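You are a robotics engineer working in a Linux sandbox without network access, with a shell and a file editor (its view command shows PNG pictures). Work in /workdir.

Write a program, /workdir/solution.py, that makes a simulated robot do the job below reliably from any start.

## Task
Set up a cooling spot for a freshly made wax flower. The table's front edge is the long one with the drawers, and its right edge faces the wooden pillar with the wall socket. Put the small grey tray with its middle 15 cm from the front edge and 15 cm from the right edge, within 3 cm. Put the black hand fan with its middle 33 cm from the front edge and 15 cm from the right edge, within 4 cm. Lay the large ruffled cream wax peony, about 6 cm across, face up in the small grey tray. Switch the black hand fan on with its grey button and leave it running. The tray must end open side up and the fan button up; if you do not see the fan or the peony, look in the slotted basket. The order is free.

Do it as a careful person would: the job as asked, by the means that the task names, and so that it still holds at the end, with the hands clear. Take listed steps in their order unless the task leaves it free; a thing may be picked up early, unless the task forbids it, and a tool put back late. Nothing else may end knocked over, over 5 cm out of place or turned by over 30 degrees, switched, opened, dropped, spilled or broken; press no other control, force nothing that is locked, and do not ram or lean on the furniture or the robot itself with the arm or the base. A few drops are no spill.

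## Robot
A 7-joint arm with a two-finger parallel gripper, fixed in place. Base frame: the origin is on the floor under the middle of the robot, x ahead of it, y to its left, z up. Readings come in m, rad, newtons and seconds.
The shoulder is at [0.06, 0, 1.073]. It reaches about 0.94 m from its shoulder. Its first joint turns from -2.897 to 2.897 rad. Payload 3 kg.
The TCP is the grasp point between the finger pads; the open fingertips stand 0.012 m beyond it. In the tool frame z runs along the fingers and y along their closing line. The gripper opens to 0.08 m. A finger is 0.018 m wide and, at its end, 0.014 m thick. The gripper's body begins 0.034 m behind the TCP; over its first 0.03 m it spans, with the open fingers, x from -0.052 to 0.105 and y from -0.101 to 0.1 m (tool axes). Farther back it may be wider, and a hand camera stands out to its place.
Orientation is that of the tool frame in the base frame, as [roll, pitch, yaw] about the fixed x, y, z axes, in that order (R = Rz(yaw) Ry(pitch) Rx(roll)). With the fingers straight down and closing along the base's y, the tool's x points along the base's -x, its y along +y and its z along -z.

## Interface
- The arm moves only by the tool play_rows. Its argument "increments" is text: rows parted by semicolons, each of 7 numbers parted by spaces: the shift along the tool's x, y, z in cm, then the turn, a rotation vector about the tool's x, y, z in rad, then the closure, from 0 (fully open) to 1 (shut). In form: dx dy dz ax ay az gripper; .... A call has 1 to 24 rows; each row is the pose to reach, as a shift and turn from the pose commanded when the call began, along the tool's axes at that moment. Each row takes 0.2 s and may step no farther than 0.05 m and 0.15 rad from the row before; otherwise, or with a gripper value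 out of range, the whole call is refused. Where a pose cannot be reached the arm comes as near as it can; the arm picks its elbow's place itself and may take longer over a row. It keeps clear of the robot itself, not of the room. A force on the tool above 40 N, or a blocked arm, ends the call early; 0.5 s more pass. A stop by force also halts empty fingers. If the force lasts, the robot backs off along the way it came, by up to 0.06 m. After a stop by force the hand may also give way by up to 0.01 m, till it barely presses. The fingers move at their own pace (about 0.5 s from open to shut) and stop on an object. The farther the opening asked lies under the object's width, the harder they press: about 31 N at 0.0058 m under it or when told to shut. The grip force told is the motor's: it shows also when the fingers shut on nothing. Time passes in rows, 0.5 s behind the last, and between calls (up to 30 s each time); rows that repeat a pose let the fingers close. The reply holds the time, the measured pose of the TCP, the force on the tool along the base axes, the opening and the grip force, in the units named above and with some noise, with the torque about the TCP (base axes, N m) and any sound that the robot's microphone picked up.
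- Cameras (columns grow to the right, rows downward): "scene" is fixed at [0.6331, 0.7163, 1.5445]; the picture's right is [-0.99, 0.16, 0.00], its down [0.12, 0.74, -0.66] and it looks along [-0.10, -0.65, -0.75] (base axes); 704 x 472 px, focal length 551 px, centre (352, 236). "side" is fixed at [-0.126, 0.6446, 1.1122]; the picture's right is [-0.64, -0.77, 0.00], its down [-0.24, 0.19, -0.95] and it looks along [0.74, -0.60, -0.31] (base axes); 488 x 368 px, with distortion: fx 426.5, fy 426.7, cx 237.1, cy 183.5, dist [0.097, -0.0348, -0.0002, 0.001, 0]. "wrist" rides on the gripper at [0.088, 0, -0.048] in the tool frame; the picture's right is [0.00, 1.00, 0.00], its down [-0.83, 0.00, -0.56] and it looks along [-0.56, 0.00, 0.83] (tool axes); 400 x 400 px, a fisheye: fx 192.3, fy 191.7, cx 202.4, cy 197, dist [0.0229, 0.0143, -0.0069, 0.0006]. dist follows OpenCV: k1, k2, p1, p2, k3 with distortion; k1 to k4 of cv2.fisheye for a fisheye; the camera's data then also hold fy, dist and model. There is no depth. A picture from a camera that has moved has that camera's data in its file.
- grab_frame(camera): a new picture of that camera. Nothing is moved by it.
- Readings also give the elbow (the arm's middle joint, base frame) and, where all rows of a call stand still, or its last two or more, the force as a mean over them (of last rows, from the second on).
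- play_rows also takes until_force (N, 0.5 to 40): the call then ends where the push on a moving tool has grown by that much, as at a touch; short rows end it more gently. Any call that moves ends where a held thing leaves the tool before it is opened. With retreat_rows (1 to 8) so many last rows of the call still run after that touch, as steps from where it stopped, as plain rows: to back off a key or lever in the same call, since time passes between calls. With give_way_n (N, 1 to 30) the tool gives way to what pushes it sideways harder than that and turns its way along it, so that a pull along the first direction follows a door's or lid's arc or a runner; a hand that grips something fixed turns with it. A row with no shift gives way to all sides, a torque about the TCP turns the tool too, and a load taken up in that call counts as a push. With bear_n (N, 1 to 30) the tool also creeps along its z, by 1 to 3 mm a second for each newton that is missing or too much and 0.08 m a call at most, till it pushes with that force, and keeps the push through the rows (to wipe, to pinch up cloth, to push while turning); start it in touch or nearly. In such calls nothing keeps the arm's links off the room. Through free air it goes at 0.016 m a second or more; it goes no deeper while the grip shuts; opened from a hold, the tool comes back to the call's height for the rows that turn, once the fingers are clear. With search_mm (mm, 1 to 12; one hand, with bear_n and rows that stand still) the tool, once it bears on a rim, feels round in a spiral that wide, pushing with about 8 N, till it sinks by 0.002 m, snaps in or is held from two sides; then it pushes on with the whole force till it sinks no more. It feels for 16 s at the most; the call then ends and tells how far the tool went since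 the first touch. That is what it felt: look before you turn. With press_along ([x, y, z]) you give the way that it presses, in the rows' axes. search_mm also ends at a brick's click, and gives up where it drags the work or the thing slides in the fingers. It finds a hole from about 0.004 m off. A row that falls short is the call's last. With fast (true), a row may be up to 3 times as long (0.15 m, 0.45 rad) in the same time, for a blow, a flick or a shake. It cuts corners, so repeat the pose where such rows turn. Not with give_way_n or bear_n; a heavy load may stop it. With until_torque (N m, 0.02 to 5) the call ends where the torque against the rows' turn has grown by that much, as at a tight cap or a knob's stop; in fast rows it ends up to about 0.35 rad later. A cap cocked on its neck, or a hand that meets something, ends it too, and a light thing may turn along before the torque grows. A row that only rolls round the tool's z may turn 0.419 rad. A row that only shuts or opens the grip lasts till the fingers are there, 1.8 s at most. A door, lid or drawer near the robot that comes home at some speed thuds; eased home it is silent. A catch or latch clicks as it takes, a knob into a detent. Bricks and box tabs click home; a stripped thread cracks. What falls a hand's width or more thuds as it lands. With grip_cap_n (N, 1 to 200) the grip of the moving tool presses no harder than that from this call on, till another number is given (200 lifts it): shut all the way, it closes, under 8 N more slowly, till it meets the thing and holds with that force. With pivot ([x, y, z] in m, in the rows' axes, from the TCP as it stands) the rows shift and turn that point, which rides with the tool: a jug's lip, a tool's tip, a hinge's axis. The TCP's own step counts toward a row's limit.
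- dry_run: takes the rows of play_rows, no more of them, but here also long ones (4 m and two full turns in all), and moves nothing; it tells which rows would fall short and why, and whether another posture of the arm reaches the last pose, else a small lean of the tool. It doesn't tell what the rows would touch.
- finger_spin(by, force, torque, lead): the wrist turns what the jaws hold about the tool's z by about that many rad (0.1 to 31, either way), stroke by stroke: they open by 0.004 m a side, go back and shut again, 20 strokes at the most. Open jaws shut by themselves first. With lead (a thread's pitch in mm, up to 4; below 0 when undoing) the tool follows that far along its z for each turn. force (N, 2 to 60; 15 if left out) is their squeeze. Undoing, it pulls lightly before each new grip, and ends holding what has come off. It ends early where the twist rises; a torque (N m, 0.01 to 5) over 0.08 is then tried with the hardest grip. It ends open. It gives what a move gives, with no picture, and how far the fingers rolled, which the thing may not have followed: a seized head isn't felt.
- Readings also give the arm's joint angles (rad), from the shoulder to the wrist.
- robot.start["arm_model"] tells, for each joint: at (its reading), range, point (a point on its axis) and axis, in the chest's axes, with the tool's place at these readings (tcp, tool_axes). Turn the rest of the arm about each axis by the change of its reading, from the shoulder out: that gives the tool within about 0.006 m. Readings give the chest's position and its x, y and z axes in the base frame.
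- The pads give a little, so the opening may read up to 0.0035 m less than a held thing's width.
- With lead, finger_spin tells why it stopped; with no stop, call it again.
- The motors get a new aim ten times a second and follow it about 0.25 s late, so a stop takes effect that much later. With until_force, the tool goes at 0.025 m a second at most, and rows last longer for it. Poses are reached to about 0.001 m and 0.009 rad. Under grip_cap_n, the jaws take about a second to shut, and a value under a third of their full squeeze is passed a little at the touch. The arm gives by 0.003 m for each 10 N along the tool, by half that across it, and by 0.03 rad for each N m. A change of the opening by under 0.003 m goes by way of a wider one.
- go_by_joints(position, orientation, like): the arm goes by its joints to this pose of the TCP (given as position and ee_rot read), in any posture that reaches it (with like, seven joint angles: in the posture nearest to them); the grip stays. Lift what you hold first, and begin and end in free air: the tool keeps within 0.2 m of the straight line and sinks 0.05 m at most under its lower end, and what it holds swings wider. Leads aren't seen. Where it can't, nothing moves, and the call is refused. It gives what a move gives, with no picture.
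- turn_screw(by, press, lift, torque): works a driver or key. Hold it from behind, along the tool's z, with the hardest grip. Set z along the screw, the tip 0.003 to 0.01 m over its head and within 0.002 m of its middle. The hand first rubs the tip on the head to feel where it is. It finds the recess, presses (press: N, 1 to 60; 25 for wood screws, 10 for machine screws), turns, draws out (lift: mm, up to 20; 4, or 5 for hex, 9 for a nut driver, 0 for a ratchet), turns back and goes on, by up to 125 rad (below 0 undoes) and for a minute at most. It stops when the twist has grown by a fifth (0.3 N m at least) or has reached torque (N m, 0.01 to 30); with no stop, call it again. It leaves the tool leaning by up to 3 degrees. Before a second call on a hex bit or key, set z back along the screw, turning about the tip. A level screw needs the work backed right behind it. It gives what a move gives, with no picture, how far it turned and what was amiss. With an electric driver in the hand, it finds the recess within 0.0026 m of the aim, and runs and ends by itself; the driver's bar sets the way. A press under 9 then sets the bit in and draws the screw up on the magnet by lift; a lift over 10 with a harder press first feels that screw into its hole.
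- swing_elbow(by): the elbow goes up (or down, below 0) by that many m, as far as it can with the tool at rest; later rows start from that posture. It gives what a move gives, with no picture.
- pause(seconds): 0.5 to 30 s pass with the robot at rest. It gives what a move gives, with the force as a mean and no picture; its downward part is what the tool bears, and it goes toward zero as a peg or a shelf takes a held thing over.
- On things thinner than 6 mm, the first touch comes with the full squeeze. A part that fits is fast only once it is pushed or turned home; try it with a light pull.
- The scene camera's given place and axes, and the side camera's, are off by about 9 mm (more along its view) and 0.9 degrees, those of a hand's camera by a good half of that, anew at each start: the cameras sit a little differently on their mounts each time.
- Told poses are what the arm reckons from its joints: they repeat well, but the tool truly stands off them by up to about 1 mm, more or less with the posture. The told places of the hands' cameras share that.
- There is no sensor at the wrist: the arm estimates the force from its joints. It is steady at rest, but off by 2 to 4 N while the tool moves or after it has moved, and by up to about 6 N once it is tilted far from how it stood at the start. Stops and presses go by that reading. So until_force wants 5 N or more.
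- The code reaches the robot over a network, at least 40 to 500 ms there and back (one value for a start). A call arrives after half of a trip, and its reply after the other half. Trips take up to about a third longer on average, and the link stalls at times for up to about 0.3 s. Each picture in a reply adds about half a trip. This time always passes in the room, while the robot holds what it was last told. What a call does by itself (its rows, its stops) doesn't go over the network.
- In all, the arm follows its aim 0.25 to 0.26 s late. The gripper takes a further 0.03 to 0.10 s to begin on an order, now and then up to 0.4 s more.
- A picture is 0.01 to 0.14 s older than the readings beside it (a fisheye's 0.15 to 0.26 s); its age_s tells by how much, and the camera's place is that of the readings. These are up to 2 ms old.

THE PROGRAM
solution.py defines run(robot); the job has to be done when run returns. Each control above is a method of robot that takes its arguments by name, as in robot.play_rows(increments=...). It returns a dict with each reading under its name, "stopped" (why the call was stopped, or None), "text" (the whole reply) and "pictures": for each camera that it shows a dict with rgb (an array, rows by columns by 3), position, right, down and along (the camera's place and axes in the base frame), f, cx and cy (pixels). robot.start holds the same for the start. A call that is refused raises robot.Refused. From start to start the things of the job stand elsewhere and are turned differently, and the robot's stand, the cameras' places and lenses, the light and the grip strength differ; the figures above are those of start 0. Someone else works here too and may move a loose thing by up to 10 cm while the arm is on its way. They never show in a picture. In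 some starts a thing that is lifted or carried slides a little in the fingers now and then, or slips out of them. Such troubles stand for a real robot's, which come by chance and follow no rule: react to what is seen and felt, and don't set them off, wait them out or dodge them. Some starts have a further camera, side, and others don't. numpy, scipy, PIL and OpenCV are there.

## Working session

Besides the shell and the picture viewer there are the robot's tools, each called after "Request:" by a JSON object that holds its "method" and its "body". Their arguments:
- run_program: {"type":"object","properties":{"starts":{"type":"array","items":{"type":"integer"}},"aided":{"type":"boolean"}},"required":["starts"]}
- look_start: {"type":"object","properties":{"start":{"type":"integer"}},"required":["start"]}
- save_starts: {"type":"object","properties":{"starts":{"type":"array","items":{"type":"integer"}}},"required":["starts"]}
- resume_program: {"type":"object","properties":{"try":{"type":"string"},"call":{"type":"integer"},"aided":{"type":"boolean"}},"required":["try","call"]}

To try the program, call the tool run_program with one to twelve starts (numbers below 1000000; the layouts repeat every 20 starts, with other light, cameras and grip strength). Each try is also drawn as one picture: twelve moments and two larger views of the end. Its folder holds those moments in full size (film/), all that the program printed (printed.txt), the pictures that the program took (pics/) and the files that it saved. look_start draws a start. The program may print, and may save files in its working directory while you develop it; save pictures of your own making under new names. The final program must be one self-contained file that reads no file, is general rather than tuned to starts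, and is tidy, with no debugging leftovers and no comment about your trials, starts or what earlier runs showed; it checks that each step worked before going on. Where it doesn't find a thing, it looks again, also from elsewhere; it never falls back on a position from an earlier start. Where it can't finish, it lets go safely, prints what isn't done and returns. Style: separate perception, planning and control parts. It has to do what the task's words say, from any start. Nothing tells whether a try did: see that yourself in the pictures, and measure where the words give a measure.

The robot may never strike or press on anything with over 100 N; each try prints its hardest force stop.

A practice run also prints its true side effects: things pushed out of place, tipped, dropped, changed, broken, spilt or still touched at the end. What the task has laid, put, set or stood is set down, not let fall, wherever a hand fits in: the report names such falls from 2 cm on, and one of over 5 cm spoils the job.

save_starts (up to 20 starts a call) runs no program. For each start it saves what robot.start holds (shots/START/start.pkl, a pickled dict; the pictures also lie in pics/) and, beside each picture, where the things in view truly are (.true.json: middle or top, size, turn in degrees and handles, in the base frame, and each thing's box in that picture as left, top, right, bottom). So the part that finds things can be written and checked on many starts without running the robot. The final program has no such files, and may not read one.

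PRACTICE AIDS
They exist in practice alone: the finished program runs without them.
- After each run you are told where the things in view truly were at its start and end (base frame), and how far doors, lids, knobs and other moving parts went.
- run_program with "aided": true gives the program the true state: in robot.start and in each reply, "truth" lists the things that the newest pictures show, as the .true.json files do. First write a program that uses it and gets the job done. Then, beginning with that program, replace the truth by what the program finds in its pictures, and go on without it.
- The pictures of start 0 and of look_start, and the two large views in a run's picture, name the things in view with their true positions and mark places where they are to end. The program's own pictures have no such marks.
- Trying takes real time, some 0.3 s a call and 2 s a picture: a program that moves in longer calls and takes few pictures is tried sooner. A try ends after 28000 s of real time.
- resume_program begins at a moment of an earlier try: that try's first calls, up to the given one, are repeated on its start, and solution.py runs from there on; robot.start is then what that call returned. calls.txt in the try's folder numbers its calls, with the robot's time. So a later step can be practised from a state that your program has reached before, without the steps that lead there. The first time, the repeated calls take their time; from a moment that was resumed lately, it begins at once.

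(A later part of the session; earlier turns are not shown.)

Request:
{"method": "run_program", "body": {"starts": [1013,1014,1015,1016,1017,1018,1019]}}

```text
start 1013: the program ran to its end; ended at 341 s after 244 calls; force stops 0; side effects: none; picture: runs/024_start1013/film.png
truly, at the start (base frame, m): small weighing tray middle [0.561, 0.425, 0.766], turned -109.0 degrees; white desk top top [0.54, 0.3, 0.76], turned -90.0 degrees; black hand fan middle [0.851, 0.292, 0.831], turned -103.0 degrees; large wax peony middle [0.849, 0.179, 0.826], turned -70.0 degrees; small weighing tray top [0.561, 0.425, 0.763], turned -109.0 degrees
truly, at the end (base frame, m): small weighing tray middle [0.48, 0.257, 0.766], turned -110.0 degrees; white desk top top [0.54, 0.3, 0.76], turned -90.0 degrees; black hand fan middle [0.661, 0.257, 0.783], turned -130.0 degrees; large wax peony middle [0.48, 0.258, 0.778], turned -9.0 degrees; small weighing tray top [0.48, 0.257, 0.763], turned -110.0 degrees; small five-petal silicone mould middle [0.81, 0.192, 0.798], turned -90.0 degrees; blue hand fan button middle [0.812, 0.287, 0.808], slid to -0.0 (shut 0.0, open 0.002); stick box middle [0.81, 0.223, 0.775], turned -90.0 degrees; blue hand fan middle [0.811, 0.296, 0.792], turned -87.0 degrees; blue hand fan rotor middle [0.809, 0.335, 0.803], turned to 0.0 degrees (shut 0.0, open 360.0); slotted basket middle [0.831, 0.262, 0.795], turned -90.0 degrees; wick tab box middle [0.862, 0.179, 0.788], turned -90.0 degrees; seven-petal silicone mould middle [0.684, 0.448, 0.771], turned -75.0 degrees; wick box middle [0.862, 0.289, 0.786], turned -90.0 degrees; scale power button middle [0.606, 0.505, 0.784], slid to -0.0 (shut 0.0, open 0.002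); tare button middle [0.5, 0.504, 0.783], slid to -0.0 (shut 0.0, open 0.002)
truly, parts that move: tare button slides from 0 (shut) to 2 (open) mm: -0 at the start, -0 to -0 on the way, -0 at the end; scale power button slides from 0 (shut) to 2 (open) mm: -0 at the start, -0 to -0 on the way, -0 at the end; drawer lock turns from 0 (shut) to 90 (open) degrees: -0 at the start, -0 to -0 on the way, -0 at the end; blue hand fan button slides from 0 (shut) to 2 (open) mm: -0 at the start, -0 to -0 on the way, -0 at the end; blue hand fan rotor turns from 0 (shut) to 360 (open) degrees: 0 at the start, 0 to 0 on the way, 0 at the end; black hand fan button slides from 0 (shut) to 2 (open) mm: -0 at the start, -0 to 0.9 on the way, -0 at the end; black hand fan rotor turns from 0 (shut) to 360 (open) degrees: 0 at the start, 0 to 1.68049e+06 on the way, 1.68049e+06 at the end; lockable drawer slides from 0 (shut) to 330 (open) mm: 0 at the start, 0 to 0 on the way, 0 at the end
All done.

start 1014: the program ran to its end; ended at 386 s after 282 calls; force stops 0; side effects: none; picture: runs/024_start1014/film.png
truly, at the start (base frame, m): small weighing tray middle [0.532, 0.408, 0.766], turned -109.0 degrees; white desk top top [0.54, 0.3, 0.76], turned -90.0 degrees; black hand fan middle [0.851, 0.292, 0.831], turned -103.0 degrees; large wax peony middle [0.849, 0.179, 0.826], turned -70.0 degrees; small weighing tray top [0.532, 0.408, 0.763], turned -109.0 degrees; tare button middle [0.5, 0.504, 0.783], slid to -0.0 (shut 0.0, open 0.002); scale power button middle [0.606, 0.505, 0.784], slid to -0.0 (shut 0.0, open 0.002)
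truly, at the end (base frame, m): small weighing tray middle [0.482, 0.257, 0.766], turned -110.0 degrees; white desk top top [0.54, 0.3, 0.76], turned -90.0 degrees; black hand fan middle [0.663, 0.258, 0.783], turned -130.0 degrees; large wax peony middle [0.483, 0.256, 0.778], turned -8.0 degrees; small weighing tray top [0.482, 0.257, 0.763], turned -110.0 degrees; black hand fan rotor middle [0.695, 0.297, 0.796], turned to 1700464.8 degrees (shut 0.0, open 360.0); small five-petal silicone mould middle [0.81, 0.192, 0.798], turned -90.0 degrees; blue hand fan button middle [0.812, 0.287, 0.808], slid to -0.0 (shut 0.0, open 0.002); stick box middle [0.81, 0.223, 0.775], turned -90.0 degrees; blue hand fan middle [0.811, 0.296, 0.792], turned -87.0 degrees; blue hand fan rotor middle [0.809, 0.335, 0.803], turned to 0.0 degrees (shut 0.0, open 360.0); slotted basket middle [0.831, 0.262, 0.795], turned -90.0 degrees; wick tab box middle [0.862, 0.179, 0.788], turned -90.0 degrees; seven-petal silicone mould middle [0.684, 0.448, 0.771], turned -75.0 degrees; wick box middle [0.862, 0.289, 0.786], turned -90.0 degrees; scale power button middle [0.606, 0.505, 0.784], slid to -0.0 (shut 0.0, open 0.002)
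truly, parts that move: tare button slides from 0 (shut) to 2 (open) mm: -0 at the start, -0 to -0 on the way, -0 at the end; scale power button slides from 0 (shut) to 2 (open) mm: -0 at the start, -0 to -0 on the way, -0 at the end; blue hand fan rotor turns from 0 (shut) to 360 (open) degrees: 0 at the start, 0 to 0 on the way, 0 at the end; black hand fan rotor turns from 0 (shut) to 360 (open) degrees: 0 at the start, 0 to 1.70046e+06 on the way, 1.70046e+06 at the end; black hand fan button slides from 0 (shut) to 2 (open) mm: -0 at the start, -0 to 1.1 on the way, -0 at the end; blue hand fan button slides from 0 (shut) to 2 (open) mm: -0 at the start, -0 to -0 on the way, -0 at the end; lockable drawer slides from 0 (shut) to 330 (open) mm: 0 at the start, 0 to 0 on the way, 0 at the end
All done.

start 1015: the program ran to its end; ended at 537 s after 310 calls; force stops 0; side effects: none; picture: runs/024_start1015/film.png
truly, at the start (base frame, m): small weighing tray middle [0.486, 0.346, 0.766], turned -109.0 degrees; white desk top top [0.49, 0.25, 0.76], turned -90.0 degrees; black hand fan middle [0.801, 0.242, 0.831], turned -103.0 degrees; large wax peony middle [0.799, 0.129, 0.826], turned -70.0 degrees; small weighing tray top [0.486, 0.346, 0.763], turned -109.0 degrees; black hand fan button middle [0.802, 0.247, 0.829], slid to -0.0 (shut 0.0, open 0.002); tare button middle [0.45, 0.454, 0.783], slid to -0.0 (shut 0.0, open 0.002); scale power button middle [0.556, 0.455, 0.784], slid to -0.0 (shut 0.0, open 0.002); seven-petal silicone mould middle [0.634, 0.398, 0.771], turned -75.0 degrees; digital scale middle [0.5, 0.552, 0.78], turned 0.0 degrees; blue hand fan button middle [0.762, 0.237, 0.808], slid to -0.0 (shut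 0.0, open 0.002); blue hand fan rotor middle [0.759, 0.285, 0.803], turned to 0.0 degrees (shut 0.0, open 360.0); blue hand fan middle [0.761, 0.246, 0.792], turned -87.0 degrees; small five-petal silicone mould middle [0.76, 0.142, 0.798], turned -90.0 degrees; black hand fan rotor middle [0.812, 0.291, 0.844], turned to 0.0 degrees (shut 0.0, open 360.0); stick box middle [0.76, 0.173, 0.775], turned -90.0 degrees
truly, at the end (base frame, m): small weighing tray middle [0.433, 0.207, 0.766], turned -110.0 degrees; white desk top top [0.49, 0.25, 0.76], turned -90.0 degrees; black hand fan middle [0.611, 0.208, 0.783], turned -82.0 degrees; large wax peony middle [0.433, 0.208, 0.778], turned -2.0 degrees; small weighing tray top [0.433, 0.207, 0.763], turned -110.0 degrees; black hand fan button middle [0.61, 0.214, 0.781], slid to -0.0 (shut 0.0, open 0.002); black hand fan rotor middle [0.604, 0.258, 0.796], turned to 2303114.9 degrees (shut 0.0, open 360.0); small five-petal silicone mould middle [0.76, 0.142, 0.798], turned -90.0 degrees; blue hand fan button middle [0.762, 0.238, 0.808], slid to -0.0 (shut 0.0, open 0.002); stick box middle [0.76, 0.173, 0.775], turned -90.0 degrees; blue hand fan middle [0.761, 0.246, 0.792], turned -87.0 degrees; blue hand fan rotor middle [0.759, 0.285, 0.803], turned to -0.0 degrees (shut 0.0, open 360.0); slotted basket middle [0.781, 0.212, 0.795], turned -90.0 degrees; wick tab box middle [0.812, 0.135, 0.788], turned -90.0 degrees; seven-petal silicone mould middle [0.634, 0.398, 0.771], turned -75.0 degrees; wick box middle [0.812, 0.243, 0.786], turned -90.0 degrees
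truly, parts that move: black hand fan button slides from 0 (shut) to 2 (open) mm: -0 at the start, -0 to 1.2 on the way, -0 at the end; tare button slides from 0 (shut) to 2 (open) mm: -0 at the start, -0 to -0 on the way, -0 at the end; scale power button slides from 0 (shut) to 2 (open) mm: -0 at the start, -0 to -0 on the way, -0 at the end; blue hand fan button slides from 0 (shut) to 2 (open) mm: -0 at the start, -0 to -0 on the way, -0 at the end; blue hand fan rotor turns from 0 (shut) to 360 (open) degrees: 0 at the start, 0 to 0 on the way, -0 at the end; black hand fan rotor turns from 0 (shut) to 360 (open) degrees: 0 at the start, 0 to 2.30311e+06 on the way, 2.30311e+06 at the end; lockable drawer slides from 0 (shut) to 330 (open) mm: 0 at the start, 0 to 0 on the way, 0 at the end
All done.

start 1016: the program ran to its end; ended at 377 s after 246 calls; force stops 0; side effects: none; picture: runs/024_start1016/film.png
truly, at the start (base frame, m): small weighing tray middle [0.485, 0.349, 0.766], turned -109.0 degrees; white desk top top [0.49, 0.25, 0.76], turned -90.0 degrees; black hand fan middle [0.801, 0.242, 0.831], turned -103.0 degrees; large wax peony middle [0.799, 0.129, 0.826], turned -70.0 degrees; small weighing tray top [0.485, 0.349, 0.763], turned -109.0 degrees; black hand fan button middle [0.802, 0.248, 0.829], slid to -0.0 (shut 0.0, open 0.002); tare button middle [0.45, 0.454, 0.783], slid to -0.0 (shut 0.0, open 0.002); scale power button middle [0.556, 0.455, 0.784], slid to -0.0 (shut 0.0, open 0.002); digital scale middle [0.5, 0.553, 0.78], turned 0.0 degrees; seven-petal silicone mould middle [0.634, 0.398, 0.771], turned -75.0 degrees; lockable drawer middle [0.444, 0.434, 0.64], slid to 0.0 (shut 0.0,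 open 0.33)
truly, at the end (base frame, m): small weighing tray middle [0.43, 0.207, 0.766], turned -110.0 degrees; white desk top top [0.49, 0.25, 0.76], turned -90.0 degrees; black hand fan middle [0.613, 0.208, 0.783], turned -110.0 degrees; large wax peony middle [0.43, 0.21, 0.778], turned -12.0 degrees; small weighing tray top [0.43, 0.207, 0.763], turned -110.0 degrees; black hand fan button middle [0.615, 0.213, 0.781], slid to -0.0 (shut 0.0, open 0.002); black hand fan rotor middle [0.63, 0.255, 0.796], turned to 1954290.8 degrees (shut 0.0, open 360.0); small five-petal silicone mould middle [0.759, 0.142, 0.798], turned -90.0 degrees; blue hand fan button middle [0.761, 0.238, 0.808], slid to -0.0 (shut 0.0, open 0.002); stick box middle [0.759, 0.173, 0.775], turned -90.0 degrees; blue hand fan middle [0.761, 0.246, 0.792], turned -87.0 degrees; blue hand fan rotor middle [0.759, 0.285, 0.803], turned to 0.0 degrees (shut 0.0, open 360.0); slotted basket middle [0.781, 0.212, 0.795], turned -90.0 degrees; wick tab box middle [0.811, 0.132, 0.788], turned -90.0 degrees; seven-petal silicone mould middle [0.634, 0.398, 0.771], turned -75.0 degrees; wick box middle [0.812, 0.24, 0.786], turned -90.0 degrees
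truly, parts that move: black hand fan button slides from 0 (shut) to 2 (open) mm: -0 at the start, -0 to 1 on the way, -0 at the end; tare button slides from 0 (shut) to 2 (open) mm: -0 at the start, -0 to -0 on the way, -0 at the end; scale power button slides from 0 (shut) to 2 (open) mm: -0 at the start, -0 to -0 on the way, -0 at the end; lockable drawer slides from 0 (shut) to 330 (open) mm: 0 at the start, 0 to 0 on the way, 0 at the end; blue hand fan button slides from 0 (shut) to 2 (open) mm: -0 at the start, -0 to -0 on the way, -0 at the end; blue hand fan rotor turns from 0 (shut) to 360 (open) degrees: 0 at the start, 0 to 0 on the way, 0 at the end; black hand fan rotor turns from 0 (shut) to 360 (open) degrees: 0 at the start, 0 to 1.95429e+06 on the way, 1.95429e+06 at the end
All done.

start 1017: the program ran to its end; ended at 368 s after 246 calls; force stops 0; side effects: none; picture: runs/024_start1017/film.png
truly, at the start (base frame, m): small weighing tray middle [0.483, 0.354, 0.766], turned -109.0 degrees; white desk top top [0.49, 0.25, 0.76], turned -90.0 degrees; black hand fan middle [0.801, 0.242, 0.831], turned -103.0 degrees; large wax peony middle [0.799, 0.129, 0.826], turned -70.0 degrees; small weighing tray top [0.483, 0.354, 0.763], turned -109.0 degrees; black hand fan button middle [0.802, 0.247, 0.829], slid to -0.0 (shut 0.0, open 0.002); tare button middle [0.45, 0.454, 0.783], slid to -0.0 (shut 0.0, open 0.002); digital scale middle [0.5, 0.552, 0.78], turned 0.0 degrees; drawer lock middle [0.296, 0.43, 0.712], turned to -0.0 degrees (shut 0.0, open 90.0); scale power button middle [0.556, 0.455, 0.784], slid to -0.0 (shut 0.0, open 0.002)
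truly, at the end (base frame, m): small weighing tray middle [0.434, 0.213, 0.766], turned -110.0 degrees; white desk top top [0.49, 0.25, 0.76], turned -90.0 degrees; black hand fan middle [0.613, 0.211, 0.783], turned -110.0 degrees; large wax peony middle [0.435, 0.214, 0.778], turned -10.0 degrees; small weighing tray top [0.434, 0.213, 0.763], turned -110.0 degrees; black hand fan button middle [0.614, 0.217, 0.781], slid to -0.0 (shut 0.0, open 0.002); black hand fan rotor middle [0.63, 0.259, 0.796], turned to 1865451.7 degrees (shut 0.0, open 360.0); small five-petal silicone mould middle [0.76, 0.142, 0.798], turned -90.0 degrees; blue hand fan button middle [0.762, 0.237, 0.808], slid to -0.0 (shut 0.0, open 0.002); stick box middle [0.76, 0.173, 0.775], turned -90.0 degrees; blue hand fan middle [0.761, 0.246, 0.792], turned -87.0 degrees; blue hand fan rotor middle [0.759, 0.285, 0.803], turned to 0.0 degrees (shut 0.0, open 360.0); slotted basket middle [0.781, 0.212, 0.795], turned -90.0 degrees; wick tab box middle [0.812, 0.131, 0.788], turned -91.0 degrees; seven-petal silicone mould middle [0.634, 0.398, 0.771], turned -75.0 degrees; wick box middle [0.812, 0.239, 0.786], turned -90.0 degrees
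truly, parts that move: black hand fan button slides from 0 (shut) to 2 (open) mm: -0 at the start, -0 to 1.1 on the way, -0 at the end; tare button slides from 0 (shut) to 2 (open) mm: -0 at the start, -0 to -0 on the way, -0 at the end; drawer lock turns from 0 (shut) to 90 (open) degrees: -0 at the start, -0 to -0 on the way, -0 at the end; scale power button slides from 0 (shut) to 2 (open) mm: -0 at the start, -0 to -0 on the way, -0 at the end; blue hand fan button slides from 0 (shut) to 2 (open) mm: -0 at the start, -0 to -0 on the way, -0 at the end; blue hand fan rotor turns from 0 (shut) to 360 (open) degrees: 0 at the start, 0 to 0 on the way, 0 at the end; black hand fan rotor turns from 0 (shut) to 360 (open) degrees: 0 at the start, 0 to 1.86545e+06 on the way, 1.86545e+06 at the end; lockable drawer slides from 0 (shut) to 330 (open) mm: 0 at the start, 0 to 0 on the way, 0 at the end
All done.

start 1018: the program ran to its end; ended at 474 s after 247 calls; force stops 0; side effects: none; picture: runs/024_start1018/film.png
truly, at the start (base frame, m): small weighing tray middle [0.51, 0.371, 0.766], turned -109.0 degrees; white desk top top [0.49, 0.25, 0.76], turned -90.0 degrees; black hand fan middle [0.801, 0.242, 0.831], turned -103.0 degrees; large wax peony middle [0.799, 0.129, 0.826], turned -70.0 degrees; small weighing tray top [0.51, 0.371, 0.763], turned -109.0 degrees; black hand fan button middle [0.802, 0.247, 0.829], slid to -0.0 (shut 0.0, open 0.002); tare button middle [0.45, 0.454, 0.783], slid to -0.0 (shut 0.0, open 0.002); drawer lock middle [0.296, 0.43, 0.712], turned to -0.0 degrees (shut 0.0, open 90.0); digital scale middle [0.5, 0.552, 0.78], turned 0.0 degrees; scale power button middle [0.556, 0.455, 0.784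], slid to -0.0 (shut 0.0, open 0.002)
truly, at the end (base frame, m): small weighing tray middle [0.431, 0.208, 0.766], turned -110.0 degrees; white desk top top [0.49, 0.25, 0.76], turned -90.0 degrees; black hand fan middle [0.612, 0.209, 0.783], turned -120.0 degrees; large wax peony middle [0.431, 0.209, 0.778], turned -14.0 degrees; small weighing tray top [0.431, 0.208, 0.763], turned -110.0 degrees; black hand fan button middle [0.615, 0.214, 0.781], slid to -0.0 (shut 0.0, open 0.002); black hand fan rotor middle [0.637, 0.252, 0.796], turned to 2579150.6 degrees (shut 0.0, open 360.0); small five-petal silicone mould middle [0.76, 0.142, 0.798], turned -90.0 degrees; blue hand fan button middle [0.762, 0.237, 0.808], slid to -0.0 (shut 0.0, open 0.002); stick box middle [0.76, 0.173, 0.775], turned -90.0 degrees; blue hand fan middle [0.761, 0.246, 0.792], turned -87.0 degrees; blue hand fan rotor middle [0.759, 0.285, 0.803], turned to 0.0 degrees (shut 0.0, open 360.0); slotted basket middle [0.781, 0.212, 0.795], turned -90.0 degrees; wick tab box middle [0.812, 0.131, 0.788], turned -91.0 degrees; seven-petal silicone mould middle [0.634, 0.398, 0.771], turned -75.0 degrees; wick box middle [0.812, 0.239, 0.786], turned -90.0 degrees
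truly, parts that move: black hand fan button slides from 0 (shut) to 2 (open) mm: -0 at the start, -0 to 1.1 on the way, -0 at the end; tare button slides from 0 (shut) to 2 (open) mm: -0 at the start, -0 to -0 on the way, -0 at the end; drawer lock turns from 0 (shut) to 90 (open) degrees: -0 at the start, -0 to -0 on the way, -0 at the end; scale power button slides from 0 (shut) to 2 (open) mm: -0 at the start, -0 to -0 on the way, -0 at the end; blue hand fan button slides from 0 (shut) to 2 (open) mm: -0 at the start, -0 to -0 on the way, -0 at the end; blue hand fan rotor turns from 0 (shut) to 360 (open) degrees: 0 at the start, 0 to 0 on the way, 0 at the end; black hand fan rotor turns from 0 (shut) to 360 (open) degrees: 0 at the start, 0 to 2.57915e+06 on the way, 2.57915e+06 at the end; lockable drawer slides from 0 (shut) to 330 (open) mm: 0 at the start, 0 to 0 on the way, 0 at the end
All done.

start 1019: the program ran to its end; ended at 348 s after 246 calls; force stops 0; side effects: none; picture: runs/024_start1019/film.png
truly, at the start (base frame, m): small weighing tray middle [0.489, 0.346, 0.766], turned -109.0 degrees; white desk top top [0.49, 0.25, 0.76], turned -90.0 degrees; black hand fan middle [0.801, 0.242, 0.831], turned -103.0 degrees; large wax peony middle [0.799, 0.129, 0.826], turned -70.0 degrees; small weighing tray top [0.489, 0.346, 0.763], turned -109.0 degrees
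truly, at the end (base frame, m): small weighing tray middle [0.431, 0.206, 0.766], turned -110.0 degrees; white desk top top [0.49, 0.25, 0.76], turned -90.0 degrees; black hand fan middle [0.611, 0.206, 0.783], turned -120.0 degrees; large wax peony middle [0.431, 0.206, 0.778], turned -10.0 degrees; small weighing tray top [0.431, 0.206, 0.763], turned -110.0 degrees; black hand fan rotor middle [0.636, 0.249, 0.796], turned to 1723607.8 degrees (shut 0.0, open 360.0); small five-petal silicone mould middle [0.76, 0.142, 0.798], turned -90.0 degrees; blue hand fan button middle [0.762, 0.237, 0.808], slid to -0.0 (shut 0.0, open 0.002); stick box middle [0.76, 0.173, 0.775], turned -90.0 degrees; blue hand fan middle [0.761, 0.246, 0.792], turned -87.0 degrees; blue hand fan rotor middle [0.759, 0.285, 0.803], turned to 0.0 degrees (shut 0.0, open 360.0); slotted basket middle [0.781, 0.212, 0.795], turned -90.0 degrees; wick tab box middle [0.812, 0.131, 0.788], turned -91.0 degrees; seven-petal silicone mould middle [0.634, 0.398, 0.771], turned -75.0 degrees; wick box middle [0.812, 0.239, 0.786], turned -90.0 degrees; scale power button middle [0.556, 0.455, 0.784], slid to -0.0 (shut 0.0, open 0.002)
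truly, parts that move: tare button slides from 0 (shut) to 2 (open) mm: -0 at the start, -0 to -0 on the way, -0 at the end; scale power button slides from 0 (shut) to 2 (open) mm: -0 at the start, -0 to -0 on the way, -0 at the end; blue hand fan rotor turns from 0 (shut) to 360 (open) degrees: 0 at the start, 0 to 0 on the way, 0 at the end; drawer lock turns from 0 (shut) to 90 (open) degrees: -0 at the start, -0 to -0 on the way, -0 at the end; blue hand fan button slides from 0 (shut) to 2 (open) mm: -0 at the start, -0 to -0 on the way, -0 at the end; black hand fan button slides from 0 (shut) to 2 (open) mm: -0 at the start, -0 to 1.1 on the way, -0 at the end; black hand fan rotor turns from 0 (shut) to 360 (open) degrees: 0 at the start, 0 to 1.72361e+06 on the way, 1.72361e+06 at the end; lockable drawer slides from 0 (shut) to 330 (open) mm: 0 at the start, 0 to 0 on the way, 0 at the end
All done.
```

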